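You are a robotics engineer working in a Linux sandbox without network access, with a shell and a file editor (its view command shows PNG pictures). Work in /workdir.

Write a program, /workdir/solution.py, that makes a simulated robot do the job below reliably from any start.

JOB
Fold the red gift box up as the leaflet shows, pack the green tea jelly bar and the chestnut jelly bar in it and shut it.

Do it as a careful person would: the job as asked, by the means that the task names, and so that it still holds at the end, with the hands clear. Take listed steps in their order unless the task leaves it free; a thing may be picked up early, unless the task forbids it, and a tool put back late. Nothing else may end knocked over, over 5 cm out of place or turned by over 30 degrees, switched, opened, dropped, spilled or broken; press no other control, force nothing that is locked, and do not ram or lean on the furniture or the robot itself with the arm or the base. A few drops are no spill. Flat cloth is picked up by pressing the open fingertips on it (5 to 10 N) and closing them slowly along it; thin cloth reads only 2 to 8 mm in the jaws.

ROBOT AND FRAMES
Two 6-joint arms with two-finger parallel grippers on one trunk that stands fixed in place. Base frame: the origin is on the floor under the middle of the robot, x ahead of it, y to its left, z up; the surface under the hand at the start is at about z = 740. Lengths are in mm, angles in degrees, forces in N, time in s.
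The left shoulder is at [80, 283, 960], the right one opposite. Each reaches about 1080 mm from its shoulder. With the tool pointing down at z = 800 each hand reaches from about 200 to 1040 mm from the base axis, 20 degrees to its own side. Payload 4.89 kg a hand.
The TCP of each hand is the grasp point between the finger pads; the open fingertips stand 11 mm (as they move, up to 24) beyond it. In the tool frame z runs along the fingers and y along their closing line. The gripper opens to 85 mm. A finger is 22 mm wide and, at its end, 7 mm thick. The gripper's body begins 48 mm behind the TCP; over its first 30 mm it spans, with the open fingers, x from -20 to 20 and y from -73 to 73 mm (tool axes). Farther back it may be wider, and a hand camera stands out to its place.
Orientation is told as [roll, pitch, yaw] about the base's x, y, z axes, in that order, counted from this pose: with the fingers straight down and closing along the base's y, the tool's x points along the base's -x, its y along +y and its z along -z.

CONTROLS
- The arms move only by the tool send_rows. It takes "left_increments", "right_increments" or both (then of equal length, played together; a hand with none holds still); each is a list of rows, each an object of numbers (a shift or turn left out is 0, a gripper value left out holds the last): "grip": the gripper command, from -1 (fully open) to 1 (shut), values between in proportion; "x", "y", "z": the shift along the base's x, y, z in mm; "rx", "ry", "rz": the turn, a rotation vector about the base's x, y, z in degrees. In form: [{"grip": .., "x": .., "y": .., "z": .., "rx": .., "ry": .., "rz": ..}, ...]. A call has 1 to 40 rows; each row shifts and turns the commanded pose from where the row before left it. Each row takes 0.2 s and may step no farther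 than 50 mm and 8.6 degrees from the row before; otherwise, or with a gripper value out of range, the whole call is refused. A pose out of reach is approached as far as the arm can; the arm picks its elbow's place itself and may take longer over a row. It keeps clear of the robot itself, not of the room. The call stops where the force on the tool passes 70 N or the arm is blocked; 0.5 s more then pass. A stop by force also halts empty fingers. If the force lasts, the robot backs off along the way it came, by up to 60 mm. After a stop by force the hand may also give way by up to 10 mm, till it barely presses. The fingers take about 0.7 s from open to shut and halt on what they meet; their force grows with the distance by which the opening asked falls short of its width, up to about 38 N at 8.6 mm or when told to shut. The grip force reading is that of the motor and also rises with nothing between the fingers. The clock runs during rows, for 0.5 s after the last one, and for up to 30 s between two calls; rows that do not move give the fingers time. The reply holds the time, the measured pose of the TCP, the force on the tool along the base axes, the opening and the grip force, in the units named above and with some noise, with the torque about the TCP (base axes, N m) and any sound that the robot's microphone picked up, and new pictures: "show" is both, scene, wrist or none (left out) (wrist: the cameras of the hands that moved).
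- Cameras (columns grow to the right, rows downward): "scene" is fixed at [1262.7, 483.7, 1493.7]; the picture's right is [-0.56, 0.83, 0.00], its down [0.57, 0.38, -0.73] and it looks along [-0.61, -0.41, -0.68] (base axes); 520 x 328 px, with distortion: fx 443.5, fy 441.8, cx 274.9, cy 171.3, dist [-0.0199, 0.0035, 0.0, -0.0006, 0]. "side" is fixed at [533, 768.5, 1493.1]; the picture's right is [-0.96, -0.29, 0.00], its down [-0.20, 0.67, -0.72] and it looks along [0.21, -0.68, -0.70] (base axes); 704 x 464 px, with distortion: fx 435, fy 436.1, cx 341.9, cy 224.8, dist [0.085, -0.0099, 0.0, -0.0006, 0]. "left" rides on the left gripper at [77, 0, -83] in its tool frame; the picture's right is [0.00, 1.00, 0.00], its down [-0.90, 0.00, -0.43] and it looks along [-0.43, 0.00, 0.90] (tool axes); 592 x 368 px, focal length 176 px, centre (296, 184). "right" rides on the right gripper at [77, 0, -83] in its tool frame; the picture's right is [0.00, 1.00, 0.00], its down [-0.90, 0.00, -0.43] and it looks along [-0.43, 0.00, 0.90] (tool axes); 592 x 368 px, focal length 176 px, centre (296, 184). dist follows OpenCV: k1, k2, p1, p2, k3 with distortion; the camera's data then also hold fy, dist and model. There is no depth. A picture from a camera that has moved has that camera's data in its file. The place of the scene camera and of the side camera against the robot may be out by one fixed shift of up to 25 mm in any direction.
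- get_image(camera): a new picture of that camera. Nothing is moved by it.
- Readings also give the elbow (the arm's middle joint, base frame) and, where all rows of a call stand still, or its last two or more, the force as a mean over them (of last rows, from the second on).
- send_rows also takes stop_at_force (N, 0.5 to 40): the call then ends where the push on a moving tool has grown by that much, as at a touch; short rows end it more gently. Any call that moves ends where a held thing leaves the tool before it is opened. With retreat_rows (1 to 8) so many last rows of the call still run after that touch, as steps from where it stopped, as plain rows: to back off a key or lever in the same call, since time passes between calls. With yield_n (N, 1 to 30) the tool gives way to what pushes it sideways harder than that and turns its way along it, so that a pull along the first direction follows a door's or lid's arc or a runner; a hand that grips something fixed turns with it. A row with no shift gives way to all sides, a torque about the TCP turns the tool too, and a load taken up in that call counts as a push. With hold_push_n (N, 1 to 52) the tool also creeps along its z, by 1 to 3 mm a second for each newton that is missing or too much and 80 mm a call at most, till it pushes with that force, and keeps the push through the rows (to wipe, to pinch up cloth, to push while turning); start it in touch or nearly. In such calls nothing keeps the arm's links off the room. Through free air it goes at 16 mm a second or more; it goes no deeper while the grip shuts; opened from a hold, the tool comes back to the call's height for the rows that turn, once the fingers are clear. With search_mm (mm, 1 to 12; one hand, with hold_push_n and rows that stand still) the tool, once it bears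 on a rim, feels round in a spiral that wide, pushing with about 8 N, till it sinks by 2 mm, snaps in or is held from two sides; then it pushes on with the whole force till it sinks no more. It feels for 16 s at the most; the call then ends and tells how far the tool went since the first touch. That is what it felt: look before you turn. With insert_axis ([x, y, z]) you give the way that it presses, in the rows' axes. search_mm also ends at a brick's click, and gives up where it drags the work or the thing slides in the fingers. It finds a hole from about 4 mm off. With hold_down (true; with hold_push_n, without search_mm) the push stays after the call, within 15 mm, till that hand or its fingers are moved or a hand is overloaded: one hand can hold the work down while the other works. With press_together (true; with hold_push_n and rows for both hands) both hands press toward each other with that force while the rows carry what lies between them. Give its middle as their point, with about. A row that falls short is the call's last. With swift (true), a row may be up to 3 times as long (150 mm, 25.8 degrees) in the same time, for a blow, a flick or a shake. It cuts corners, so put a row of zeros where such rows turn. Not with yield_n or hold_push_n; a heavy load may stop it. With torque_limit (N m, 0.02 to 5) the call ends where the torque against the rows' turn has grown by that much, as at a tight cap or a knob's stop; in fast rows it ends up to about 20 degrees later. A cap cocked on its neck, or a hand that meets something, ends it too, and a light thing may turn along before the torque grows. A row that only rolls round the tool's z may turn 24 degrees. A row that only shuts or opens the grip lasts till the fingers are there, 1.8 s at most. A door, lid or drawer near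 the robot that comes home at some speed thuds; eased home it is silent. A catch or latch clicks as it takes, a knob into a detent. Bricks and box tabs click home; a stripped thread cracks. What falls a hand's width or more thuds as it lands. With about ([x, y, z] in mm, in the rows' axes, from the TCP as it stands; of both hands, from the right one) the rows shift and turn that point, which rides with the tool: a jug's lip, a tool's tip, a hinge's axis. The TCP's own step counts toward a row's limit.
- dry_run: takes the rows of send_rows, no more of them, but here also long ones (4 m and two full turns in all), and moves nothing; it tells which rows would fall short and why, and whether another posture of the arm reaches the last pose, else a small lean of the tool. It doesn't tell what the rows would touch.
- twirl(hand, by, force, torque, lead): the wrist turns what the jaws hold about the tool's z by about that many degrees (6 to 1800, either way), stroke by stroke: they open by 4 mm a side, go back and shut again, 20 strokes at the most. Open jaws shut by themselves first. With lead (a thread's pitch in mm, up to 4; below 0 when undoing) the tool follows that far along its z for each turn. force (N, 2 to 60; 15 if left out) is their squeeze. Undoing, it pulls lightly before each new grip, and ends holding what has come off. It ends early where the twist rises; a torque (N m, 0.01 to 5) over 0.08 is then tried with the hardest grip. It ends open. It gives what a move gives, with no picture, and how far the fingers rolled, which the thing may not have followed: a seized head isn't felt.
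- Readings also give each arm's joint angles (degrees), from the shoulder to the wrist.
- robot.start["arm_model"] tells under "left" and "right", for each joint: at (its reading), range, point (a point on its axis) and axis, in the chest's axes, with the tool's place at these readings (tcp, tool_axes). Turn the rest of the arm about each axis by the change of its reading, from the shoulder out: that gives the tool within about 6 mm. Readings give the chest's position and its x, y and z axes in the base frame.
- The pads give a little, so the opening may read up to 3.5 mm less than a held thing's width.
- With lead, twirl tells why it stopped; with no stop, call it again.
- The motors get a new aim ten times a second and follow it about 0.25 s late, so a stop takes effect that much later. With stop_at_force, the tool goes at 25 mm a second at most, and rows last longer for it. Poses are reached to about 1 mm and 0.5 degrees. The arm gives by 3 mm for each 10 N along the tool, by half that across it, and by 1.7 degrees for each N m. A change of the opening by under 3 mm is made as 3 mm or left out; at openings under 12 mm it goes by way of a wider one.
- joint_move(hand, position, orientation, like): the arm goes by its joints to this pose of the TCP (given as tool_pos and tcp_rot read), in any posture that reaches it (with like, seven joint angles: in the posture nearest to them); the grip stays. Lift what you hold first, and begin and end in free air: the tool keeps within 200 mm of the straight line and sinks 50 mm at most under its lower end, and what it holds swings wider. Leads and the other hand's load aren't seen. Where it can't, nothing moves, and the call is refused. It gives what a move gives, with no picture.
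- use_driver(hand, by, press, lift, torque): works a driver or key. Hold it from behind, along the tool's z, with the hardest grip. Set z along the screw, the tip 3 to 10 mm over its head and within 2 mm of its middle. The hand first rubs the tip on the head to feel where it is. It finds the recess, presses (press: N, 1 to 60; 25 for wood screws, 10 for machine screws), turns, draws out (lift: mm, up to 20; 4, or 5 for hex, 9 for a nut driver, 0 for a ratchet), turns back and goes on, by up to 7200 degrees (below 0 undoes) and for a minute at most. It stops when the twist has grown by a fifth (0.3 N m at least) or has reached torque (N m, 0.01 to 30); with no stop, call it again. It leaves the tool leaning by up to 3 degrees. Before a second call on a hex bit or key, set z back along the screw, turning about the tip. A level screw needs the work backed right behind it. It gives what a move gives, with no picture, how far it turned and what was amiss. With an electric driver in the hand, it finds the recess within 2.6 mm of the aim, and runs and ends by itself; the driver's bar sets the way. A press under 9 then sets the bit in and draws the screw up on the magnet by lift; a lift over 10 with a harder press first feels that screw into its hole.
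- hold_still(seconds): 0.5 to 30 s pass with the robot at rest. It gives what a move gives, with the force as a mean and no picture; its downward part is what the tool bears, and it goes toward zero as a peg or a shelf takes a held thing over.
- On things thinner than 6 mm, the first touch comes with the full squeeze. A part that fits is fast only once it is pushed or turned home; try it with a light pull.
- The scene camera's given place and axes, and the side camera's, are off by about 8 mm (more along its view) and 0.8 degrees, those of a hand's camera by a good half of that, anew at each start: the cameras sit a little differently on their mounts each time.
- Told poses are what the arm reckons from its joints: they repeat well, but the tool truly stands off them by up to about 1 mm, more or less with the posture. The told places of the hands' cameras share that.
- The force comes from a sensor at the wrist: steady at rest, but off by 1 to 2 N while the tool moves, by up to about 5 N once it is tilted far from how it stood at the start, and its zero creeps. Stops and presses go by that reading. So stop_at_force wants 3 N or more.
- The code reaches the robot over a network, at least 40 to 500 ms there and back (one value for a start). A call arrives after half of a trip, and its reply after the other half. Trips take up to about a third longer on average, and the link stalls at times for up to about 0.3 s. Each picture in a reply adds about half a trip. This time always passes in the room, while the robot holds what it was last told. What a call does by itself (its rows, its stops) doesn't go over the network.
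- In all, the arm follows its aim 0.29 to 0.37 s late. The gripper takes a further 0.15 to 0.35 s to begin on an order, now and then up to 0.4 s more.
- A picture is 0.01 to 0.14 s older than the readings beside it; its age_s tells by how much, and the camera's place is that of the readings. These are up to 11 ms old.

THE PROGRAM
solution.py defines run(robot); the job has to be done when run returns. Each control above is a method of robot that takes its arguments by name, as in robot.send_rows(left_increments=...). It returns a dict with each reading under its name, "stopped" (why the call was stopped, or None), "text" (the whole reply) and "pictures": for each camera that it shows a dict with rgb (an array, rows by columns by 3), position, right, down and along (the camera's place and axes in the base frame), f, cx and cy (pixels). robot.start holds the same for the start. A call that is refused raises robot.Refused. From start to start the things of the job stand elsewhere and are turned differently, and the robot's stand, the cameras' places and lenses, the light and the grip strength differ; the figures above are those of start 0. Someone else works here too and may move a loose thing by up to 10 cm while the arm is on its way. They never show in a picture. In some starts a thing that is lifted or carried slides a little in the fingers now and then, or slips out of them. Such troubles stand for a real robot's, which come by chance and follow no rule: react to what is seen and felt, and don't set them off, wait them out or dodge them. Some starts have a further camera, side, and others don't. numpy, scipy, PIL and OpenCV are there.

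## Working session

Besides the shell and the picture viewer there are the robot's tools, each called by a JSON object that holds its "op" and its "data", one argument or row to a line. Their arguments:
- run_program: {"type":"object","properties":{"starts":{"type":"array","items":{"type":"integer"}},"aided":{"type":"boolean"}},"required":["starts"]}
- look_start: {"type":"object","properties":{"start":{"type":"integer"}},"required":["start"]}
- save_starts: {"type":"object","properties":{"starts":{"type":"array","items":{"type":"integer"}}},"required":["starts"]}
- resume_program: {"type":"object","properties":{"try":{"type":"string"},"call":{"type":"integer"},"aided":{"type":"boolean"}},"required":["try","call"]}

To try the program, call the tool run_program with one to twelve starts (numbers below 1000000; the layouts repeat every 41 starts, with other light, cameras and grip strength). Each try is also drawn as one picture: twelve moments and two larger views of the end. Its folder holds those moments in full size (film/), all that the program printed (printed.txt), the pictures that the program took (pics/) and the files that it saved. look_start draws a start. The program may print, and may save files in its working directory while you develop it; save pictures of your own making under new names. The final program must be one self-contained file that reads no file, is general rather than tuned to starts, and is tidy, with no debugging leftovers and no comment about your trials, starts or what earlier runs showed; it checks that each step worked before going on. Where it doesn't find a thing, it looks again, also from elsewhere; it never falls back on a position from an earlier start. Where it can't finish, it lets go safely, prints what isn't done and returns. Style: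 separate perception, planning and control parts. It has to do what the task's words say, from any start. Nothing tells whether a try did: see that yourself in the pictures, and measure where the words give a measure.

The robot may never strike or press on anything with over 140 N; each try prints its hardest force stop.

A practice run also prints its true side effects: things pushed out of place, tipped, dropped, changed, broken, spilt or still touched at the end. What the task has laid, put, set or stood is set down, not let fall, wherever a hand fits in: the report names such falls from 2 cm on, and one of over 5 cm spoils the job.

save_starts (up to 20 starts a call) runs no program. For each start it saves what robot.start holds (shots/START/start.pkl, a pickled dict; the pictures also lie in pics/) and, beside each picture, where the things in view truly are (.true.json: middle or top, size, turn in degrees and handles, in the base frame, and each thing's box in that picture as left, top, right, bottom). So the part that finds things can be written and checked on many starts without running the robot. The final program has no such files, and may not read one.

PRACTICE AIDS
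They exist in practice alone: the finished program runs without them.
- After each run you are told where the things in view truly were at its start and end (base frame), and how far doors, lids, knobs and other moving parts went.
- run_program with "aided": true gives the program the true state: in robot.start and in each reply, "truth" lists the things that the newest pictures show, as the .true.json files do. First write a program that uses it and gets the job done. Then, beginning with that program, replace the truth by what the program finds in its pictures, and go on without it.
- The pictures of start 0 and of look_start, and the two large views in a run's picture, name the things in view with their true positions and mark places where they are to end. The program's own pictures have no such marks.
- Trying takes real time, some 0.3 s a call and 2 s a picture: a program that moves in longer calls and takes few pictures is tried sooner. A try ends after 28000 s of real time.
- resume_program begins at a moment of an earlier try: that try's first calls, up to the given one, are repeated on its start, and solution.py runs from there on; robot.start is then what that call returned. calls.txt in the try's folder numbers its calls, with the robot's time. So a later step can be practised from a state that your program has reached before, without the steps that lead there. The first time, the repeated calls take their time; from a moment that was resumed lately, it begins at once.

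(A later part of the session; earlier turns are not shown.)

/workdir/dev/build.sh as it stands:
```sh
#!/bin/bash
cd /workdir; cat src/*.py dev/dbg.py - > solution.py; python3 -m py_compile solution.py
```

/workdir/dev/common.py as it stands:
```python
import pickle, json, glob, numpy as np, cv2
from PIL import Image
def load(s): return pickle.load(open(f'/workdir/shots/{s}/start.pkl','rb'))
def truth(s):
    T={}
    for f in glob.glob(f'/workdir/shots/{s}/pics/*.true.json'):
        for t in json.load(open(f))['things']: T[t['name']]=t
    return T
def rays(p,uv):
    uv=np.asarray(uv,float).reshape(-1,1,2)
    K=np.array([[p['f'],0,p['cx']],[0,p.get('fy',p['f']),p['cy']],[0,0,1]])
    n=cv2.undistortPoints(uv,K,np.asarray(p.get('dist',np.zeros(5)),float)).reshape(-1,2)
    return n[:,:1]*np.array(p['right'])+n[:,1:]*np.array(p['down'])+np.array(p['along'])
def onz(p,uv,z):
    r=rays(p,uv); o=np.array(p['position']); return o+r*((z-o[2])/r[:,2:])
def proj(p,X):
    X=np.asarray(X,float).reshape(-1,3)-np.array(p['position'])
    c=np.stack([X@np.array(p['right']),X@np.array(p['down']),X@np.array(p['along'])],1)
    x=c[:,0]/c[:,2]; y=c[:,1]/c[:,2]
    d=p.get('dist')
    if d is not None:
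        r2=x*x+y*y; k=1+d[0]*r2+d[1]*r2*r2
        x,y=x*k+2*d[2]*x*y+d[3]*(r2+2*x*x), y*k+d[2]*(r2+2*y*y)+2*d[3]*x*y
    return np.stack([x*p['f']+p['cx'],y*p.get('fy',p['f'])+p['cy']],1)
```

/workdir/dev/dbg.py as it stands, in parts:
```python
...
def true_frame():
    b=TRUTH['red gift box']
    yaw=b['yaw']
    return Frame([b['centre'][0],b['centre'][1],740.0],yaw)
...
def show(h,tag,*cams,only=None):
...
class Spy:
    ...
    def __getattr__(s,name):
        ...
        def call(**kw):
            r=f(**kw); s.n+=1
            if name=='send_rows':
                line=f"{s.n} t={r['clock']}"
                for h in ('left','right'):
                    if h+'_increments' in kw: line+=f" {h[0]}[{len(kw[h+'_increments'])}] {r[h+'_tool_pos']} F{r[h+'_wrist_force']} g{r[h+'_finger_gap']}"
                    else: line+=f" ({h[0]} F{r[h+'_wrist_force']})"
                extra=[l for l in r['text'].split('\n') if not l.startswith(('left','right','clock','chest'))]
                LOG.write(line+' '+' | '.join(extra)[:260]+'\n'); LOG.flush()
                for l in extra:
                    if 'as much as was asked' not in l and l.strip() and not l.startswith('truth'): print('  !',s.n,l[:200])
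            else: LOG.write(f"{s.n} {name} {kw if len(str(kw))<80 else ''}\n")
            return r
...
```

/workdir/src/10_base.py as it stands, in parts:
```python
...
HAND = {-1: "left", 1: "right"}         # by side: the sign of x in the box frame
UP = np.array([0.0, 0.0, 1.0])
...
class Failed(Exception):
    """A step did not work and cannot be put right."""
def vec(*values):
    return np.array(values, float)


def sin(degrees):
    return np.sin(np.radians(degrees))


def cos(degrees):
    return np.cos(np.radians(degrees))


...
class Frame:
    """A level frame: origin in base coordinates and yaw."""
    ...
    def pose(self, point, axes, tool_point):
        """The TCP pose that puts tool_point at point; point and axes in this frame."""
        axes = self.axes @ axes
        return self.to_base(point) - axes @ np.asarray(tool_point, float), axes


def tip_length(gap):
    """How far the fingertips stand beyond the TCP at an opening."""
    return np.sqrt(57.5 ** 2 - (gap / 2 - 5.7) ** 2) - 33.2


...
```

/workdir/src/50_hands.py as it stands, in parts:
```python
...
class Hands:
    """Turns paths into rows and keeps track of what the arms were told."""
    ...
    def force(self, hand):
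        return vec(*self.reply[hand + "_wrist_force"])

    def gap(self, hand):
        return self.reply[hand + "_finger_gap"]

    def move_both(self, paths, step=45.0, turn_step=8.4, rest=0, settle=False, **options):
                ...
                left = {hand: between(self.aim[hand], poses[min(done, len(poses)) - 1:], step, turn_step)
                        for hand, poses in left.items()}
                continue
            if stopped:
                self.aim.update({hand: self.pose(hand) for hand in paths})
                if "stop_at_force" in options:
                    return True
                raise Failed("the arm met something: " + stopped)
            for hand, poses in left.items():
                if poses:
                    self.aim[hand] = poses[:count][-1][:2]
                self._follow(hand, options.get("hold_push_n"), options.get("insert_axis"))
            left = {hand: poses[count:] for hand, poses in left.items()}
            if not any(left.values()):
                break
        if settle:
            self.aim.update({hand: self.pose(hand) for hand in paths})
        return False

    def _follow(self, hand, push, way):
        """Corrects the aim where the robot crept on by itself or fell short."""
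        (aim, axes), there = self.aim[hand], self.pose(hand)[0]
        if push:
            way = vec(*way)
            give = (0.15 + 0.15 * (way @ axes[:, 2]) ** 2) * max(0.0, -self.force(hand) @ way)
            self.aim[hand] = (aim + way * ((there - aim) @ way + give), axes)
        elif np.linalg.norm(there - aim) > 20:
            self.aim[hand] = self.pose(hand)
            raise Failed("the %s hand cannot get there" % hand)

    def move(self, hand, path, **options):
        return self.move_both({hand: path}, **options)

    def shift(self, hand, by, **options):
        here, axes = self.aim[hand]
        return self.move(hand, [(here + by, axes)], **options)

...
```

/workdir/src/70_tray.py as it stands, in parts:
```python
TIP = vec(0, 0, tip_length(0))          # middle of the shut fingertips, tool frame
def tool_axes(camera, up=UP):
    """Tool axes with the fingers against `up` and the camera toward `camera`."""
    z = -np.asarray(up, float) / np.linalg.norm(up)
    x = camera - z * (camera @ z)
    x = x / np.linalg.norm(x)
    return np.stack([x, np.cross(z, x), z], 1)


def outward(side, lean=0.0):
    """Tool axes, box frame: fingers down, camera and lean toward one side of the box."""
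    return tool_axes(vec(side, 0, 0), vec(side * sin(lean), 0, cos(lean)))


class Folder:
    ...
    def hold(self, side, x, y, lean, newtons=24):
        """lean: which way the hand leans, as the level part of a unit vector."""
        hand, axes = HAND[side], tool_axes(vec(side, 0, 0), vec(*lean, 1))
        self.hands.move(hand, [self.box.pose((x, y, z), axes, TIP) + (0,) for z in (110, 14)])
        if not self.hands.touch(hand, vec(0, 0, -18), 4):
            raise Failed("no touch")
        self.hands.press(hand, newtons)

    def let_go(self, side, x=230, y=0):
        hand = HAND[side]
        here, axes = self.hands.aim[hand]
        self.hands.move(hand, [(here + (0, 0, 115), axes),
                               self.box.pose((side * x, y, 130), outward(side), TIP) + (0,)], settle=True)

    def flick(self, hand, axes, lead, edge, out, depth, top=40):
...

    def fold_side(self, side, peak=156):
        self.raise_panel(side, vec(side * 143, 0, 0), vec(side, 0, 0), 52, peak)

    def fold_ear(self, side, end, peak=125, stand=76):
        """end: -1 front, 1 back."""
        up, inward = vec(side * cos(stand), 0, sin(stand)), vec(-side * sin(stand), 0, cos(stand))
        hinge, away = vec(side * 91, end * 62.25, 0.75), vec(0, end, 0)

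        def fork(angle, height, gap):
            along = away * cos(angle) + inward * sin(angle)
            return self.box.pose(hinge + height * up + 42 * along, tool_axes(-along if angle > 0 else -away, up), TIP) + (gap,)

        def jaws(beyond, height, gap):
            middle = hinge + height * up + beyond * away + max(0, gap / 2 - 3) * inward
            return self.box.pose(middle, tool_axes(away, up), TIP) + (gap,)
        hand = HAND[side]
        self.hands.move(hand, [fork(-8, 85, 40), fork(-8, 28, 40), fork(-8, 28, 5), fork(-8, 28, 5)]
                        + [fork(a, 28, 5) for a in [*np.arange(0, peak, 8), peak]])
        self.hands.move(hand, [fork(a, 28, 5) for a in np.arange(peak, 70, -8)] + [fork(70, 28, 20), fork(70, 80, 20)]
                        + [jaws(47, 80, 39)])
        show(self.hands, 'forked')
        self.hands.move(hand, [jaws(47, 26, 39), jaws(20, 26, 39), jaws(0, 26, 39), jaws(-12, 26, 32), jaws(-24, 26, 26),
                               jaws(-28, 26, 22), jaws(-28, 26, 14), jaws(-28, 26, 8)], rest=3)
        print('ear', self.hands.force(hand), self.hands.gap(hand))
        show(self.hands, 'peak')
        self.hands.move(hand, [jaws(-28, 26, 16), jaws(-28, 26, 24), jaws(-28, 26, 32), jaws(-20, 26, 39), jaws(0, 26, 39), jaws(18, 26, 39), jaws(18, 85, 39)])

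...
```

```bash
cd /workdir && python3 - <<'E'
s=open('src/70_tray.py').read()
i=s.index('    def fold_ear')
s=s[:i]+'''    def fold_ear(self, side, end, peak=125, stand=83):
        """end: -1 front, 1 back."""
        up, inward = vec(side * cos(stand), 0, sin(stand)), vec(-side * sin(stand), 0, cos(stand))
        hinge, away = vec(side * 91, end * 62.25, 0.75), vec(0, end, 0)

        def jaws(beyond, inside, height, gap, twist):
            camera = -away * cos(twist) - inward * sin(twist)
            return self.box.pose(hinge + height * up + beyond * away + inside * inward, tool_axes(camera, up), TIP) + (gap,)

        def fork(angle, height=28, gap=5):
            return jaws(42 * cos(angle), 42 * sin(angle), height, gap, angle)

        def tongs(beyond, gap, height=26):
            return jaws(beyond, max(0, gap / 2 - 6), height, gap, 180)
        hand = HAND[side]
        self.hands.move(hand, [jaws(33, -17, 85, 54, 0), jaws(33, -17, 28, 54, 0), jaws(34, -14, 28, 34, 0), jaws(37, -8, 28, 18, 0),
                               jaws(40, -3, 28, 5, 0), fork(0)] + [fork(a) for a in [*np.arange(0, peak, 8), peak]])
        self.hands.move(hand, [fork(a) for a in np.arange(peak, 70, -8)] + [fork(70, 28, 20), fork(70, 80, 20), tongs(47, 42, 80)])
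        show(self.hands, 'forked')
        self.hands.move(hand, [tongs(47, 42), tongs(20, 42), tongs(0, 42), tongs(-12, 34), tongs(-24, 28),
                               tongs(-28, 24), tongs(-28, 16), tongs(-28, 10)], rest=3)
        print('ear', self.hands.force(hand), self.hands.gap(hand))
        show(self.hands, 'peak')
        self.hands.move(hand, [tongs(-28, 18), tongs(-28, 26), tongs(-28, 34), tongs(-20, 42), tongs(0, 42), tongs(18, 42), tongs(18, 42, 85)])

    def front_point(self, wall, inner, r):
        """A point r down the inner wall, for angles of the front wall and the inner wall to the table."""
        ray = lambda a: vec(0, -cos(a), sin(a))
        return vec(0, -64.5, 0.75) + 52 * ray(wall) + 5 * ray(wall + 15) + r * ray(inner)

    def raise_front(self, side=1, gap=46):
        hands, box, hand = self.hands, self.box, HAND[side]
        front = vec(0, -1, 0)
        axes = tool_axes(front)
        met = self.flick(hand, axes, TIP - (11, 0, 0), vec(0, -172, 0), front, 53, 50)
        # the corner of the finger that stays on the inner wall
        corner = vec(-11, -side * (gap / 2 + 3.5), tip_length(gap))
        at = lambda y, z, axes=axes: box.pose((-side * 11, y, z), axes, corner) + (gap,)
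        arc = lambda a, r, sink: at(met[1] + 53 - r * cos(a), r * sin(a) - sink)
        hands.move(hand, [at(met[1] - 6, 8), at(met[1] - 6, 3), at(met[1] + 1, 3)] + [arc(a, 51, 6) for a in (12, 17, 23, 30, 37, 45)]
                   + [arc(60, 44, 3), arc(75, 39, 0), arc(88, 38, 0)])
        show(hands, 'up')
        for w in (27, 60, 75, 90):
            hands.move(hand, [at(*self.front_point(v, v + 83, 36)[1:]) for v in np.arange(w, w - 33 if w < 70 else w - 1, -11)[::-1] if v > 10], step=12)
            print(w, hands.force(hand), end=' ')
            show(hands, 'up')
        hands.move(hand, [at(-25, 62), at(-25, 62, tool_axes(vec(side, 0, 0)))])
        show(hands, 'spun')

    def roll_front(self, side=1, x=0):
        hands, box, hand = self.hands, self.box, HAND[side]
        axes = tool_axes(vec(side, 0, 0))
        at = lambda outer, inner, z: box.pose((side * x, (outer + inner) / 2, z), axes, vec(0, 0, tip_length(inner - outer))) + (inner - outer,)
        for p in ((-73, -28, 52), (-65.5, -27, 45), (-65.5, -35, 35), (-65.5, -44, 28), (-65.5, -52, 23), (-65.5, -59, 21)):
            hands.move(hand, [at(*p)], step=6, rest=1)
            print(p, hands.force(hand), hands.gap(hand), end=' ')
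            show(hands, 'roll')
'''
s=s.replace("def fold_side(self, side, peak=156)","def fold_side(self, side, peak=180)")
open('src/70_tray.py','w').write(s)
E
python3 - <<'E'
import numpy as np
exec(open('/workdir/src/10_base.py').read()); exec(open('/workdir/src/70_tray.py').read())
for side in (1,-1):
    c=vec(-11,-side*26.5,0); print(tool_axes(vec(0,-1,0))@c, tool_axes(vec(side,0,0))@c)
E
cd /workdir; dev/build.sh <<'E'
def run(robot):
    h=Hands(Spy(robot)); box=true_frame(); f=Folder(h,box)
    f.hold(1,25,0,(.36,0)); f.fold_side(-1)
    for e in (1,-1): f.fold_ear(-1,e); show(h,'ear')
    f.let_go(1); show(h,'free'); f.box=true_frame()
    f.hold(-1,-25,0,(-.36,0)); f.fold_side(1)
    for e in (1,-1): f.fold_ear(1,e); show(h,'ear')
    h.move('right',[f.box.pose((60,-170,110),outward(1),TIP)+(0,)])
    h.shift('left',vec(0,0,90),settle=True); show(h,'free'); f.box=true_frame()
    f.hold(-1,0,45,(0,.3)); show(h,'held')
    f.raise_front(); f.roll_front(); show(h,'end','side','right')
E
```

```text
[26.5 11.   0. ] [-11.   26.5   0. ]
[-26.5  11.    0. ] [11.  26.5  0. ]
```

```bash
cd /workdir && sed -i 's/box.pose((-side \* 11, y, z), axes, corner)/box.pose((side * 29, y, z), axes, corner)/; s/def roll_front(self, side=1, x=0)/def roll_front(self, side=1, x=40)/' src/70_tray.py && sed -n '/^def run/,$p' solution.py > /tmp/r.py && dev/build.sh < /tmp/r.py
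```

```text
(no output)
```

{"op": "run_program", "data": {
  "starts": [8],
  "aided": true
}}

```text
start 8: the program ran to its end; ended at 178 s after 98 calls; force stops 0; side effects: gift box is still touched; gift box inner is still touched; picture: runs/030_start8/film.png
truly, at the start (base frame, mm): red gift box middle [569.0, -59.0, 741.0], turned -92.0 degrees; green tea jelly bar middle [668.0, 280.0, 751.0], turned -47.0 degrees; red gift box inside top [570.0, -59.0, 742.0], turned -92.0 degrees; chestnut jelly bar middle [671.0, -312.0, 751.0], turned 141.0 degrees; red gift box right back ear middle [655.0, -179.0, 741.0], turned to 0.0 degrees (shut 90.0, open 0.0); red gift box right side middle [565.0, -176.0, 741.0], turned to -0.0 degrees (shut 90.0, open 0.0); red gift box left side middle [572.0, 58.0, 741.0], turned to -0.0 degrees (shut 90.0, open 0.0); red gift box left back ear middle [662.0, 55.0, 741.0], turned to 0.0 degrees (shut 90.0, open 0.0); red gift box right lid wing middle [746.0, -172.0, 741.0], turned to 0.0 degrees (shut 90.0, open 0.0); red gift box left front ear middle [481.0, 60.0, 741.0], turned to -0.0 degrees (shut 90.0, open 0.0); red gift box right front ear middle [474.0, -173.0, 741.0], turned to -0.0 degrees (shut 90.0, open 0.0); red gift box left lid wing middle [753.0, 42.0, 741.0], turned to 0.0 degrees (shut 90.0, open 0.0); red gift box back wall middle [659.0, -62.0, 741.0], turned to -0.0 degrees (shut 90.0, open 0.0); red gift box lid middle [746.0, -65.0, 741.0], turned to 0.0 degrees (shut 90.0, open 0.0); red gift box front wall middle [478.0, -57.0, 741.0], turned to -0.0 degrees (shut 90.0, open 0.0); red gift box wall top middle [450.0, -56.0, 741.0], turned to -0.0 degrees (shut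 90.0, open 0.0)
truly, at the end (base frame, mm): red gift box middle [571.0, -60.0, 741.0], turned -93.0 degrees; green tea jelly bar middle [668.0, 280.0, 751.0], turned -47.0 degrees; red gift box inside top [572.0, -60.0, 742.0], turned -93.0 degrees; chestnut jelly bar middle [671.0, -312.0, 751.0], turned 141.0 degrees; red gift box right front ear middle [506.0, -120.0, 768.0], turned to 89.9 degrees (shut 90.0, open 0.0); red gift box wall top middle [509.0, -57.0, 794.0], turned to 54.2 degrees (shut 90.0, open 0.0); red gift box back wall middle [661.0, -64.0, 741.0], turned to 0.2 degrees (shut 90.0, open 0.0); red gift box inner wall middle [510.0, -57.0, 770.0], turned to 125.3 degrees (shut 90.0, open 0.0); red gift box front wall middle [506.0, -57.0, 767.0], turned to 90.5 degrees (shut 90.0, open 0.0); red gift box right back ear middle [628.0, -127.0, 767.0], turned to 92.6 degrees (shut 90.0, open 0.0); red gift box left back ear middle [634.0, 1.0, 767.0], turned to 93.2 degrees (shut 90.0, open 0.0); red gift box right side middle [566.0, -152.0, 767.0], turned to 88.2 degrees (shut 90.0, open 0.0); red gift box left side middle [575.0, 32.0, 767.0], turned to 88.3 degrees (shut 90.0, open 0.0); red gift box left front ear middle [511.0, 5.0, 768.0], turned to 89.9 degrees (shut 90.0, open 0.0); red gift box lid middle [748.0, -69.0, 741.0], turned to -0.2 degrees (shut 90.0, open 0.0); red gift box right lid wing middle [746.0, -176.0, 741.0], turned to 0.0 degrees (shut 90.0, open 0.0)
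truly, parts that move: red gift box right back ear turns from 90 (shut) to 0 (open) degrees: 0 at the start, -82 to 172 on the way, 92.6 at the end; red gift box right side turns from 90 (shut) to 0 (open) degrees: -0 at the start, -0 to 166.1 on the way, 88.2 at the end; red gift box left side turns from 90 (shut) to 0 (open) degrees: -0 at the start, -0 to 166.1 on the way, 88.3 at the end; red gift box left back ear turns from 90 (shut) to 0 (open) degrees: 0 at the start, -82 to 172 on the way, 93.2 at the end; red gift box right lid wing turns from 90 (shut) to 0 (open) degrees: 0 at the start, 0 to 0 on the way, 0 at the end; red gift box left front ear turns from 90 (shut) to 0 (open) degrees: -0 at the start, -77.8 to 171.1 on the way, 89.9 at the end; red gift box right front ear turns from 90 (shut) to 0 (open) degrees: -0 at the start, -77.9 to 170.2 on the way, 89.9 at the end; red gift box left lid wing turns from 90 (shut) to 0 (open) degrees: 0 at the start, 0 to 0 on the way, 0 at the end
k -0.1 [ 0.3  1.1 -0.4] 8.6
   top [ 0.  -5.8  2.3] [-0.5  1.   0. ]
top LF=92 LB=93 LS=78 RS=40 [570.0, -59.0, 741.0] -92.0 
peak [ -6.9 -11.2  26.9]
peak LF=92 RF=-78 LB=93 RB=-82 LS=78 RS=166 [571.0, -59.0, 741.0] -92.0 
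rest LF=92 RF=-38 LB=93 RB=-40 LS=78 RS=86 [571.0, -59.0, 741.0] -92.0 
forked LF=92 RF=-38 LB=93 RB=64 LS=78 RS=84 [571.0, -59.0, 741.0] -92.0 
ear [2.3 3.2 0. ] 10.7
peak LF=92 RF=-38 LB=93 RB=172 LS=78 RS=84 [571.0, -59.0, 741.0] -92.0 
ear LF=92 RF=-38 LB=93 RB=93 LS=78 RS=84 [571.0, -59.0, 741.0] -92.0 
forked LF=92 RF=62 LB=93 RB=93 LS=78 RS=82 [571.0, -60.0, 741.0] -92.0 
ear [0.3 0.1 0. ] 10.1
peak LF=92 RF=170 LB=93 RB=93 LS=78 RS=79 [571.0, -60.0, 741.0] -92.0 
ear LF=92 RF=92 LB=93 RB=93 LS=78 RS=80 [571.0, -60.0, 741.0] -92.0 
free LF=92 RF=92 LB=93 RB=93 LS=78 RS=80 [571.0, -59.0, 741.0] -92.0 
held LF=92 RF=92 LB=93 RB=93 LS=78 RS=80 [571.0, -59.0, 741.0] -92.0 
flick -0.2 [ 0.1  1.  -0.5] 7.9
   top [-4.3  0.8  1.8] [0.2 2.  0.5]
top LF=92 RF=92 LB=93 RB=93 LS=78 RS=80 WT=16 IW=37 [573.0, -60.0, 741.0] -92.0 
up LF=92 RF=92 LB=93 RB=93 LS=78 RS=80 FW=3 WT=13 IW=74 [573.0, -60.0, 741.0] -92.0 
27 [-1.9 -0.6 -0.1] up LF=92 RF=92 LB=93 RB=93 LS=78 RS=80 FW=29 WT=12 IW=67 [573.0, -60.0, 741.0] -92.0 
60 [-1.   0.   0.5] up LF=92 RF=92 LB=93 RB=93 LS=78 RS=80 FW=61 WT=12 IW=68 [573.0, -60.0, 741.0] -92.0 
75 [-1.2  0.2  1.6] up LF=92 RF=92 LB=93 RB=93 LS=78 RS=80 FW=76 WT=12 IW=70 [573.0, -60.0, 741.0] -92.0 
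90 [-0.9 -1.2  1.6] up LF=92 RF=92 LB=93 RB=93 LS=78 RS=80 FW=82 WT=12 IW=71 [573.0, -60.0, 741.0] -92.0 
spun LF=93 RF=92 LB=93 RB=93 LS=78 RS=80 FW=86 WT=11 IW=68 [573.0, -60.0, 741.0] -92.0 
(-73, -28, 52) [ 2.9 -1.9 11.4] 47.7 roll LF=99 RF=94 LB=93 RB=93 LS=80 RS=81 FW=89 WT=10 IW=75 [573.0, -60.0, 741.0] -92.0 
(-65.5, -27, 45) [0.3 0.3 2.7] 38.4 roll LF=92 RF=90 LB=93 RB=93 LS=86 RS=85 FW=87 WT=13 IW=98 [573.0, -60.0, 741.0] -92.0 
(-65.5, -35, 35) [5.8 0.  1.2] 31.5 roll LF=90 RF=89 LB=93 RB=93 LS=87 RS=87 FW=89 WT=11 IW=124 [573.0, -60.0, 741.0] -92.0 
(-65.5, -44, 28) [7.9 0.5 2.4] 23.1 roll LF=90 RF=90 LB=93 RB=93 LS=88 RS=88 FW=90 WT=28 IW=132 [573.0, -60.0, 741.0] -92.0 
(-65.5, -52, 23) [10.3 -0.8  6.7] 15.1 roll LF=90 RF=90 LB=93 RB=93 LS=88 RS=88 FW=91 WT=52 IW=127 [573.0, -60.0, 741.0] -92.0 
(-65.5, -59, 21) [19.8  0.2  8.6] 10.7 roll LF=90 RF=90 LB=93 RB=93 LS=88 RS=88 FW=90 WT=54 IW=126 [571.0, -60.0, 741.0] -93.0 
end LF=90 RF=90 LB=93 RB=93 LS=88 RS=88 FW=90 WT=54 IW=125 [571.0, -60.0, 741.0] -93.0
```

```bash
cd /workdir && head -36 runs/030_start8/printed.txt | cut -c1-170
```

```text
flick -0.1 [0.3 0.9 0.1] 10.1
   top [-0.4  7.5  4.2] [1.4 0.9 0.9]
top LS=42 [569.0, -59.0, 741.0] -92.0 
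peak [-5.8 13.8 26.9]
peak LF=-78 LB=-82 LS=166 [569.0, -60.0, 741.0] -92.0 
rest LF=-38 LB=-40 LS=86 [569.0, -60.0, 741.0] -92.0 
forked LF=-38 LB=63 LS=85 [569.0, -60.0, 741.0] -92.0 
ear [ 0.3 -5.8  1. ] 11.1
peak LF=-37 LB=172 LS=84 [570.0, -59.0, 741.0] -92.0 
ear LF=-37 LB=93 LS=84 [570.0, -59.0, 741.0] -92.0 
forked LF=64 LB=93 LS=82 [570.0, -59.0, 741.0] -92.0 
ear [-0.1 -0.6 -0.2] 10.1
peak LF=171 LB=93 LS=77 [570.0, -59.0, 741.0] -92.0 
ear LF=92 LB=93 LS=78 [570.0, -59.0, 741.0] -92.0 
free LF=92 LB=93 LS=78 [570.0, -59.0, 741.0] -92.0 
flick -0.1 [ 0.3  1.1 -0.4] 8.6
   top [ 0.  -5.8  2.3] [-0.5  1.   0. ]
top LF=92 LB=93 LS=78 RS=40 [570.0, -59.0, 741.0] -92.0 
peak [ -6.9 -11.2  26.9]
peak LF=92 RF=-78 LB=93 RB=-82 LS=78 RS=166 [571.0, -59.0, 741.0] -92.0 
rest LF=92 RF=-38 LB=93 RB=-40 LS=78 RS=86 [571.0, -59.0, 741.0] -92.0 
forked LF=92 RF=-38 LB=93 RB=64 LS=78 RS=84 [571.0, -59.0, 741.0] -92.0 
ear [2.3 3.2 0. ] 10.7
peak LF=92 RF=-38 LB=93 RB=172 LS=78 RS=84 [571.0, -59.0, 741.0] -92.0 
ear LF=92 RF=-38 LB=93 RB=93 LS=78 RS=84 [571.0, -59.0, 741.0] -92.0 
forked LF=92 RF=62 LB=93 RB=93 LS=78 RS=82 [571.0, -60.0, 741.0] -92.0 
ear [0.3 0.1 0. ] 10.1
peak LF=92 RF=170 LB=93 RB=93 LS=78 RS=79 [571.0, -60.0, 741.0] -92.0 
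ear LF=92 RF=92 LB=93 RB=93 LS=78 RS=80 [571.0, -60.0, 741.0] -92.0 
free LF=92 RF=92 LB=93 RB=93 LS=78 RS=80 [571.0, -59.0, 741.0] -92.0 
held LF=92 RF=92 LB=93 RB=93 LS=78 RS=80 [571.0, -59.0, 741.0] -92.0 
flick -0.2 [ 0.1  1.  -0.5] 7.9
   top [-4.3  0.8  1.8] [0.2 2.  0.5]
top LF=92 RF=92 LB=93 RB=93 LS=78 RS=80 WT=16 IW=37 [573.0, -60.0, 741.0] -92.0 
up LF=92 RF=92 LB=93 RB=93 LS=78 RS=80 FW=3 WT=13 IW=74 [573.0, -60.0, 741.0] -92.0 
27 [-1.9 -0.6 -0.1] up LF=92 RF=92 LB=93 RB=93 LS=78 RS=80 FW=29 WT=12 IW=67 [573.0, -60.0, 741.0] -92.0 
```

```bash
cd /workdir && dev/build.sh <<'E'
def run(robot):
    h=Hands(Spy(robot)); box=Frame([571,-60,740],-92.6); f=Folder(h,box)
    h.shift('left',vec(0,0,90),settle=True); show(h,'free')
    h.move('right',[h.aim['right']+(8,)],rest=3); print(h.force('right'),h.gap('right')); show(h,'pinch')
    ax=tool_axes(vec(-1,0,0),vec(-.25,0,1))
    h.move('left',[box.pose((-45,-60,z),ax,TIP) for z in (100,66)],settle=True)
    for z in (58,56,54,52,50,48):
        h.move('left',[box.pose((-45,-60,z),ax,TIP)],rest=2,step=4)
        print(z,h.force('left'),h.force('right'),h.gap('right'),end=' '); show(h,'press',only='FW WT IW LS')
    h.move('right',[h.aim['right']+(3,)],rest=3); print(h.force('right'),h.gap('right')); show(h,'pinch')
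    h.shift('left',vec(0,0,60),settle=True); show(h,'off')
    h.move('right',[h.aim['right']+(30,)],rest=3); show(h,'open')
    h.shift('right',vec(0,0,90),settle=True); show(h,'end','side','right')
E
```

```text
(no output)
```

{"op": "resume_program", "data": {
  "try": "030_start8",
  "call": 98,
  "aided": true
}}

```text
start 8: the program ran to its end; ended at 201 s after 26 calls; force stops 0; side effects: none; picture: runs/031_start8/film.png
truly, at the start (base frame, mm): red gift box middle [569.0, -59.0, 741.0], turned -92.0 degrees; green tea jelly bar middle [668.0, 280.0, 751.0], turned -47.0 degrees; red gift box inside top [570.0, -59.0, 742.0], turned -92.0 degrees; chestnut jelly bar middle [671.0, -312.0, 751.0], turned 141.0 degrees; red gift box right back ear middle [655.0, -179.0, 741.0], turned to 0.0 degrees (shut 90.0, open 0.0); red gift box right side middle [565.0, -176.0, 741.0], turned to -0.0 degrees (shut 90.0, open 0.0); red gift box left side middle [572.0, 58.0, 741.0], turned to -0.0 degrees (shut 90.0, open 0.0); red gift box left back ear middle [662.0, 55.0, 741.0], turned to 0.0 degrees (shut 90.0, open 0.0); red gift box right lid wing middle [746.0, -172.0, 741.0], turned to 0.0 degrees (shut 90.0, open 0.0); red gift box left front ear middle [481.0, 60.0, 741.0], turned to -0.0 degrees (shut 90.0, open 0.0); red gift box right front ear middle [474.0, -173.0, 741.0], turned to -0.0 degrees (shut 90.0, open 0.0); red gift box left lid wing middle [753.0, 42.0, 741.0], turned to 0.0 degrees (shut 90.0, open 0.0); red gift box back wall middle [659.0, -62.0, 741.0], turned to -0.0 degrees (shut 90.0, open 0.0); red gift box lid middle [746.0, -65.0, 741.0], turned to 0.0 degrees (shut 90.0, open 0.0); red gift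 box front wall middle [478.0, -57.0, 741.0], turned to -0.0 degrees (shut 90.0, open 0.0); red gift box wall top middle [450.0, -56.0, 741.0], turned to -0.0 degrees (shut 90.0, open 0.0)
truly, at the end (base frame, mm): red gift box middle [561.0, -61.0, 741.0], turned -91.0 degrees; green tea jelly bar middle [668.0, 280.0, 751.0], turned -47.0 degrees; red gift box inside top [563.0, -62.0, 742.0], turned -91.0 degrees; chestnut jelly bar middle [671.0, -312.0, 751.0], turned 141.0 degrees; red gift box inner wall middle [487.0, -60.0, 798.0], turned to 72.7 degrees (shut 90.0, open 0.0); red gift box left front ear middle [500.0, 3.0, 768.0], turned to 88.4 degrees (shut 90.0, open 0.0); red gift box wall top middle [464.0, -59.0, 784.0], turned to 29.0 degrees (shut 90.0, open 0.0); red gift box right front ear middle [497.0, -123.0, 768.0], turned to 88.4 degrees (shut 90.0, open 0.0); red gift box left side middle [564.0, 31.0, 767.0], turned to 87.7 degrees (shut 90.0, open 0.0); red gift box front wall middle [481.0, -59.0, 762.0], turned to 51.8 degrees (shut 90.0, open 0.0); red gift box right side middle [559.0, -154.0, 767.0], turned to 87.5 degrees (shut 90.0, open 0.0); red gift box left back ear middle [624.0, 1.0, 768.0], turned to 92.4 degrees (shut 90.0, open 0.0); red gift box right back ear middle [621.0, -127.0, 768.0], turned to 91.6 degrees (shut 90.0, open 0.0); red gift box back wall middle [652.0, -64.0, 741.0], turned to 0.0 degrees (shut 90.0, open 0.0); red gift box lid middle [739.0, -66.0, 741.0], turned to -0.0 degrees (shut 90.0, open 0.0); red gift box left lid wing middle [745.0, 41.0, 741.0], turned to 0.1 degrees (shut 90.0, open 0.0)
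truly, parts that move: red gift box right back ear turns from 90 (shut) to 0 (open) degrees: 0 at the start, -82 to 172 on the way, 91.6 at the end; red gift box right side turns from 90 (shut) to 0 (open) degrees: -0 at the start, -0 to 166.1 on the way, 87.5 at the end; red gift box left side turns from 90 (shut) to 0 (open) degrees: -0 at the start, -0 to 166.1 on the way, 87.7 at the end; red gift box left back ear turns from 90 (shut) to 0 (open) degrees: 0 at the start, -82 to 172 on the way, 92.4 at the end; red gift box right lid wing turns from 90 (shut) to 0 (open) degrees: 0 at the start, 0 to 0 on the way, 0 at the end; red gift box left front ear turns from 90 (shut) to 0 (open) degrees: -0 at the start, -77.8 to 171.1 on the way, 88.4 at the end; red gift box right front ear turns from 90 (shut) to 0 (open) degrees: -0 at the start, -77.9 to 170.2 on the way, 88.4 at the end; red gift box left lid wing turns from 90 (shut) to 0 (open) degrees: 0 at the start, 0 to 0.1 on the way, 0.1 at the end
free LF=90 RF=90 LB=93 RB=92 LS=88 RS=88 FW=90 WT=51 IW=125 [559.0, -59.0, 741.0] -92.0 
[-0.2 -0.4  2.4] 7.6
pinch LF=90 RF=90 LB=93 RB=92 LS=88 RS=88 FW=90 WT=51 IW=125 [559.0, -59.0, 741.0] -92.0 
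58 [-0.1  0.2  0.7] [-0.1 -0.1  2.1] 7.6 press LS=88 FW=90 WT=51 IW=125 [559.0, -59.0, 741.0] -92.0 
56 [-0.5  0.2  0.6] [-0.2  0.1  2.1] 7.6 press LS=88 FW=90 WT=51 IW=125 [559.0, -59.0, 741.0] -92.0 
54 [-0.4  0.   0.5] [-0.3  0.   2.2] 7.6 press LS=88 FW=90 WT=51 IW=125 [559.0, -59.0, 741.0] -92.0 
52 [-0.3 -0.1  0.3] [-0.2  0.   1.9] 7.6 press LS=88 FW=90 WT=51 IW=125 [559.0, -59.0, 741.0] -92.0 
50 [-0.3  0.1  0.4] [-0.1  0.1  2. ] 7.6 press LS=88 FW=90 WT=51 IW=125 [559.0, -59.0, 741.0] -92.0 
48 [ 0.3 -0.1  0.5] [-0.2  0.2  2.2] 7.6 press LS=88 FW=90 WT=51 IW=125 [559.0, -59.0, 741.0] -92.0 
[-0.1  0.1  0.5] 6.1
pinch LF=90 RF=90 LB=93 RB=92 LS=88 RS=88 FW=90 WT=54 IW=125 [560.0, -59.0, 741.0] -92.0 
off LF=90 RF=90 LB=93 RB=92 LS=88 RS=88 FW=90 WT=54 IW=125 [560.0, -59.0, 741.0] -92.0 
open LF=90 RF=90 LB=93 RB=92 LS=88 RS=88 FW=88 WT=38 IW=104 [551.0, -59.0, 741.0] -92.0 
end LF=88 RF=88 LB=92 RB=92 LS=88 RS=88 FW=52 WT=29 IW=73 [561.0, -61.0, 741.0] -91.0
```

```bash
cd /workdir && tail -22 runs/030_start8/log.txt | grep -v get_image | cut -c1-150; head -8 runs/031_start8/log.txt | cut -c1-150; cd dev; python3 sheet.py 30 $(ls ../runs/030_start8/p*.pkl | tail -1 | sed 's/.*\/p\([0-9]*\)_.*/\1/')
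```

```text
77 t=161.8 (l F[-0.9, 1.3, 24.0]) r[6] [496.0, -58.4, 834.1] F[-1.0, 0.0, 0.5] g46.0 
79 t=163.2 (l F[-1.0, 1.5, 23.7]) r[2] [514.9, -59.6, 831.2] F[-1.2, 0.2, 1.6] g46.0 
81 t=164.6 (l F[-1.1, 1.2, 23.7]) r[2] [522.3, -59.4, 828.4] F[-0.9, -1.2, 1.6] g46.0 
83 t=168.0 (l F[-0.5, 1.8, 23.9]) r[12] [506.9, -97.0, 828.4] F[0.5, -0.7, 1.9] g46.0 
85 t=169.6 (l F[-0.8, 1.0, 23.6]) r[3] [510.0, -97.1, 822.4] F[2.9, -1.9, 11.4] g47.7 
87 t=171.2 (l F[-0.4, 1.0, 23.7]) r[3] [511.6, -97.1, 812.5] F[0.3, 0.3, 2.7] g38.4 
89 t=172.8 (l F[-1.3, 1.1, 23.8]) r[3] [509.6, -97.3, 802.9] F[5.8, 0.0, 1.2] g31.5 
91 t=174.4 (l F[-1.5, 0.4, 24.2]) r[3] [506.1, -96.9, 798.1] F[7.9, 0.5, 2.4] g23.1 
93 t=176.0 (l F[-2.4, 0.5, 24.3]) r[3] [503.9, -96.8, 795.0] F[10.3, -0.8, 6.7] g15.1 
95 t=177.4 (l F[-6.8, -0.4, 25.4]) r[2] [503.8, -96.3, 794.6] F[19.8, 0.2, 8.6] g10.7 
1 t=179.5 l[4] [622.6, -60.7, 844.1] F[0.2, -0.2, -0.3] g0.0 (r F[0.1, -0.7, 3.0]) 
2 get_image {'camera': 'side'}
3 t=181.3 (l F[-0.3, -0.3, -0.4]) r[4] [496.2, -96.8, 789.5] F[-0.2, -0.4, 2.4] g7.6 
4 get_image {'camera': 'side'}
5 t=183.5 l[6] [513.2, -6.9, 829.0] F[0.2, -0.1, 0.4] g0.0 (r F[-0.4, 0.8, 2.1]) 
6 t=185.1 l[4] [513.4, -5.8, 821.5] F[-0.1, 0.2, 0.7] g0.0 (r F[-0.1, -0.1, 2.1]) 
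7 get_image {'camera': 'side'}
8 t=186.7 l[3] [513.5, -5.7, 819.6] F[-0.5, 0.2, 0.6] g0.0 (r F[-0.2, 0.1, 2.1]) 
```

View /workdir/dev/m1.png

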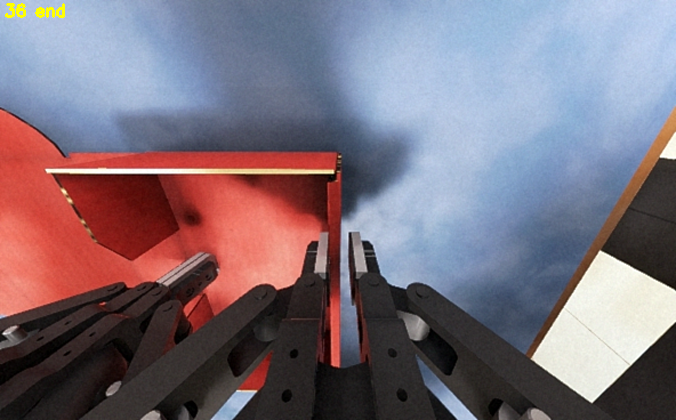

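```bash
cd /workdir && python3 - <<'E'
s=open('dev/dbg.py').read()
s=s.replace("extra=[l for l in r['text'].split('\\n') if not l.startswith(('left','right','clock','chest'))]","extra=[l for l in r['text'].split('\\n') if not l.startswith(('left_','right_','clock','chest'))]")
open('dev/dbg.py','w').write(s)
E
dev/build.sh <<'E'
def run(robot):
    h=Hands(Spy(robot)); box=Frame([571,-60,740],-92); f=Folder(h,box)
    r=robot.dry_run(right_increments=[{'x':8.5,'z':-3}]*4); print(r['text'])
    r=robot.send_rows(right_increments=[{'x':8.5,'z':-3}]*2); print(r['text'][:1500]); print({k:v for k,v in r.items() if k not in('text','truth','pictures')}.keys())
E
```

```text
(no output)
```

{"op": "resume_program", "data": {
  "try": "030_start8",
  "call": 80
}}

```text
start 8: the program ran to its end; ended at 165 s after 2 calls; force stops 0; side effects: gift box is still touched; gift box inner is still touched; picture: runs/032_start8/film.png
truly, at the start (base frame, mm): red gift box middle [569.0, -59.0, 741.0], turned -92.0 degrees; green tea jelly bar middle [668.0, 280.0, 751.0], turned -47.0 degrees; red gift box inside top [570.0, -59.0, 742.0], turned -92.0 degrees; chestnut jelly bar middle [671.0, -312.0, 751.0], turned 141.0 degrees; red gift box right back ear middle [655.0, -179.0, 741.0], turned to 0.0 degrees (shut 90.0, open 0.0); red gift box right side middle [565.0, -176.0, 741.0], turned to -0.0 degrees (shut 90.0, open 0.0); red gift box left side middle [572.0, 58.0, 741.0], turned to -0.0 degrees (shut 90.0, open 0.0); red gift box left back ear middle [662.0, 55.0, 741.0], turned to 0.0 degrees (shut 90.0, open 0.0); red gift box right lid wing middle [746.0, -172.0, 741.0], turned to 0.0 degrees (shut 90.0, open 0.0); red gift box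 left front ear middle [481.0, 60.0, 741.0], turned to -0.0 degrees (shut 90.0, open 0.0); red gift box right front ear middle [474.0, -173.0, 741.0], turned to -0.0 degrees (shut 90.0, open 0.0); red gift box left lid wing middle [753.0, 42.0, 741.0], turned to 0.0 degrees (shut 90.0, open 0.0); red gift box back wall middle [659.0, -62.0, 741.0], turned to -0.0 degrees (shut 90.0, open 0.0); red gift box lid middle [746.0, -65.0, 741.0], turned to 0.0 degrees (shut 90.0, open 0.0); red gift box front wall middle [478.0, -57.0, 741.0], turned to -0.0 degrees (shut 90.0, open 0.0); red gift box wall top middle [450.0, -56.0, 741.0], turned to -0.0 degrees (shut 90.0, open 0.0)
truly, at the end (base frame, mm): red gift box middle [573.0, -60.0, 741.0], turned -92.0 degrees; green tea jelly bar middle [668.0, 280.0, 751.0], turned -47.0 degrees; red gift box inside top [574.0, -60.0, 742.0], turned -92.0 degrees; chestnut jelly bar middle [671.0, -312.0, 751.0], turned 141.0 degrees; red gift box inner wall middle [526.0, -59.0, 804.0], turned to 70.4 degrees (shut 90.0, open 0.0); red gift box wall top middle [501.0, -58.0, 795.0], turned to 12.0 degrees (shut 90.0, open 0.0); red gift box back wall middle [664.0, -63.0, 741.0], turned to 0.2 degrees (shut 90.0, open 0.0); red gift box front wall middle [505.0, -58.0, 767.0], turned to 82.0 degrees (shut 90.0, open 0.0); red gift box right back ear middle [632.0, -130.0, 771.0], turned to 92.6 degrees (shut 90.0, open 0.0); red gift box left back ear middle [636.0, 7.0, 772.0], turned to 93.3 degrees (shut 90.0, open 0.0); red gift box right front ear middle [510.0, -125.0, 771.0], turned to 91.6 degrees (shut 90.0, open 0.0); red gift box left front ear middle [514.0, 10.0, 772.0], turned to 92.1 degrees (shut 90.0, open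 0.0); red gift box right side middle [570.0, -156.0, 767.0], turned to 80.0 degrees (shut 90.0, open 0.0); red gift box left side middle [576.0, 37.0, 766.0], turned to 77.5 degrees (shut 90.0, open 0.0); red gift box lid middle [751.0, -66.0, 741.0], turned to -0.2 degrees (shut 90.0, open 0.0); red gift box right lid wing middle [750.0, -173.0, 741.0], turned to 0.0 degrees (shut 90.0, open 0.0)
truly, parts that move: red gift box right back ear turns from 90 (shut) to 0 (open) degrees: 0 at the start, -82 to 172 on the way, 92.6 at the end; red gift box right side turns from 90 (shut) to 0 (open) degrees: -0 at the start, -0 to 166.1 on the way, 80 at the end; red gift box left side turns from 90 (shut) to 0 (open) degrees: -0 at the start, -0 to 166.1 on the way, 77.5 at the end; red gift box left back ear turns from 90 (shut) to 0 (open) degrees: 0 at the start, -82 to 172 on the way, 93.3 at the end; red gift box right lid wing turns from 90 (shut) to 0 (open) degrees: 0 at the start, 0 to 0 on the way, 0 at the end; red gift box left front ear turns from 90 (shut) to 0 (open) degrees: -0 at the start, -77.8 to 171.1 on the way, 92.1 at the end; red gift box right front ear turns from 90 (shut) to 0 (open) degrees: -0 at the start, -77.9 to 170.2 on the way, 91.6 at the end; red gift box left lid wing turns from 90 (shut) to 0 (open) degrees: 0 at the start, 0 to 0 on the way, 0 at the end
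right hand would fall short: row 2, 3, 4 (row 2: the arm would meet the other arm; short by 9.0 mm and 0.0 degrees; no clear posture reaches the last pose from here; it does with the tool turned by [11.0, 10.0, 0.0] degrees about the base axes)
clock: 164.9
left_tool_pos: [624.7, -61.9, 764.8]
left_tcp_rot: [-16.4, -0.1, -91.8]
left_wrist_force: [-0.8, 1.0, 24.0]
left_still pressing with: 24
left_moment: [0.08, 0.05, -0.04]
left_finger_gap: 0.0
left_grip_force: 15.0
left_joint angles: [27.7, 54.1, 0.0, 64.4, 103.7, 82.8, -65.1]
left_elbow: [362.0, 253.9, 1208.9]
right_tool_pos: [522.5, -59.6, 828.4]
right_tcp_rot: [0.1, -0.1, -2.1]
right_wrist_force: [-0.5, -0.4, 1.2]
right_moment: [-0.01, -0.01, 0.0]
right_finger_gap: 46.0
right_grip_force: 0.0
right_joint angles: [24.7, 26.2, 0.0, 107.5, 133.8, 89.9, 26.8]
right_elbow: [228.0, -335.1, 1341.0]
right hand out of reach, approached as far as the arm can: row 2 (row 2: the arm would meet the other arm; short by 9.0 mm and 0.0 degrees)
right joints allow a turn about the tool's z of: [140.0, -30.0]
chest position: [-0.4, 0.1, 960.1]
chest axes: [[1.0, 0.0, 0.0005], [0.0, 1.0, -0.0001], [-0.0005, 0.0001, 1.0]]
dict_keys(['stopped', 'clock', 'left_tool_pos', 'left_tcp_rot', 'left_wrist_force', 'left_still pressing with', 'left_moment', 'left_finger_gap', 'left_grip_force', 'left_joint angles', 'left_elbow', 'right_tool_pos', 'right_tcp_rot', 'right_wrist_force', 'right_moment', 'right_finger_gap', 'right_grip_force', 'right_joint angles', 'right_elbow', 'right hand out of reach, approached as far as the arm can', "right joints allow a turn about the tool's z of", 'chest position', 'chest axes'])
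```

```bash
cd /workdir && sed -n '55,64p' runs/030_start8/log.txt | cut -c1-120; python3 - <<'E'
s=open('src/50_hands.py').read()
s=s.replace("""            for hand, poses in left.items():
                if poses:
                    self.aim[hand] = poses[:count][-1][:2]
""","""            short = [str(why) for key, why in self.reply.items() if "out of reach" in key]
            if short:
                self.aim.update({hand: self.pose(hand) for hand in paths})
                raise Failed("the arm cannot get there: " + short[0])
            for hand, poses in left.items():
                if poses:
                    self.aim[hand] = poses[:count][-1][:2]
""")
s=s.replace("""        elif np.linalg.norm(there - aim) > 20:
            self.aim[hand] = self.pose(hand)
            raise Failed("the %s hand cannot get there" % hand)
""","")
open('src/50_hands.py','w').write(s)
s=open('src/70_tray.py').read()
i=s.index('        for p in ((-73, -28, 52)')
s=s[:i]+'''        for p in ((-73, -28, 52), (-65.5, -27, 45), (-65.5, -35, 35)):
            hands.move(hand, [at(*p)], step=6, rest=1)
            print(p, hands.force(hand), hands.gap(hand), end=' ')
            show(hands, 'roll')
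        other, leaning = HAND[-side], outward(-side, 14)
        hands.move(other, [(hands.aim[other][0] + 95 * UP, hands.aim[other][1]), box.pose((-side * 50, 20, 110), leaning, TIP)], settle=True)
        for p in ((-65.5, -44, 28), (-65.5, -52, 23), (-65.5, -58, 21)):
            hands.move(hand, [at(*p)], step=6, rest=1)
            print(p, hands.force(hand), hands.gap(hand), end=' ')
            show(hands, 'roll')
        hands.move(other, [box.pose((-side * 45, -60, z), leaning, TIP) for z in (100, 66)], settle=True)
        for z in (58, 56, 54, 52, 50, 48):
            hands.move(other, [box.pose((-side * 45, -60, z), leaning, TIP)], rest=2, step=4)
            print(z, hands.force(other), hands.force(hand), hands.gap(hand), end=' ')
            show(hands, 'press', only='FW WT IW LS')
'''
open('src/70_tray.py','w').write(s)
E
dev/build.sh <<'E'
def run(robot):
    h=Hands(Spy(robot)); show(h,'s'); box=true_frame(); f=Folder(h,box)
    f.hold(-1,0,45,(-.3,.27)); show(h,'held')
    f.raise_front(); f.roll_front()
    h.move('right',[h.aim['right']+(3,)],rest=3); print(h.force('right'),h.gap('right')); show(h,'pinch')
    h.shift('left',vec(0,0,60),settle=True); show(h,'off')
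    h.move('right',[h.aim['right']+(30,)],rest=3); show(h,'open')
    h.shift('right',vec(0,0,90),settle=True); show(h,'end','side','right')
E
```

```text
55 t=127.6 (l F[-1.4, 0.0, 23.8]) r[12] [532.7, -154.6, 791.5] F[0.3, 0.1, 0.0] g10.1 
56 get_image {'camera': 'side'}
57 t=130.2 (l F[-1.4, 0.8, 24.4]) r[8] [486.7, -145.9, 851.1] F[0.1, 0.1, -0.1] g42.8 
58 get_image {'camera': 'side'}
59 t=133.4 (l F[-0.7, 0.6, 24.3]) r[11] [398.2, -113.1, 875.1] F[0.3, -0.5, -0.1] g0.0 
60 t=135.0 l[4] [572.3, -25.7, 846.8] F[-0.3, 0.3, -0.7] g0.0 (r F[0.1, -0.4, -0.3]) 
61 get_image {'camera': 'side'}
62 t=137.4 l[7] [622.4, -60.8, 777.1] F[-0.6, -0.1, 0.4] g0.0 (r F[0.3, -0.2, -0.2]) 
63 t=139.8 l[9] [622.5, -61.0, 766.1] F[-1.0, 0.3, 1.7] g0.0 (r F[0.3, -0.2, -0.5]) stopped in row 9 (left hand): the fo
64 t=141.6 l[5] [622.8, -61.1, 765.2] F[-5.7, 3.0, 23.2] g0.0 (r F[0.2, 0.0, -0.4]) 
```

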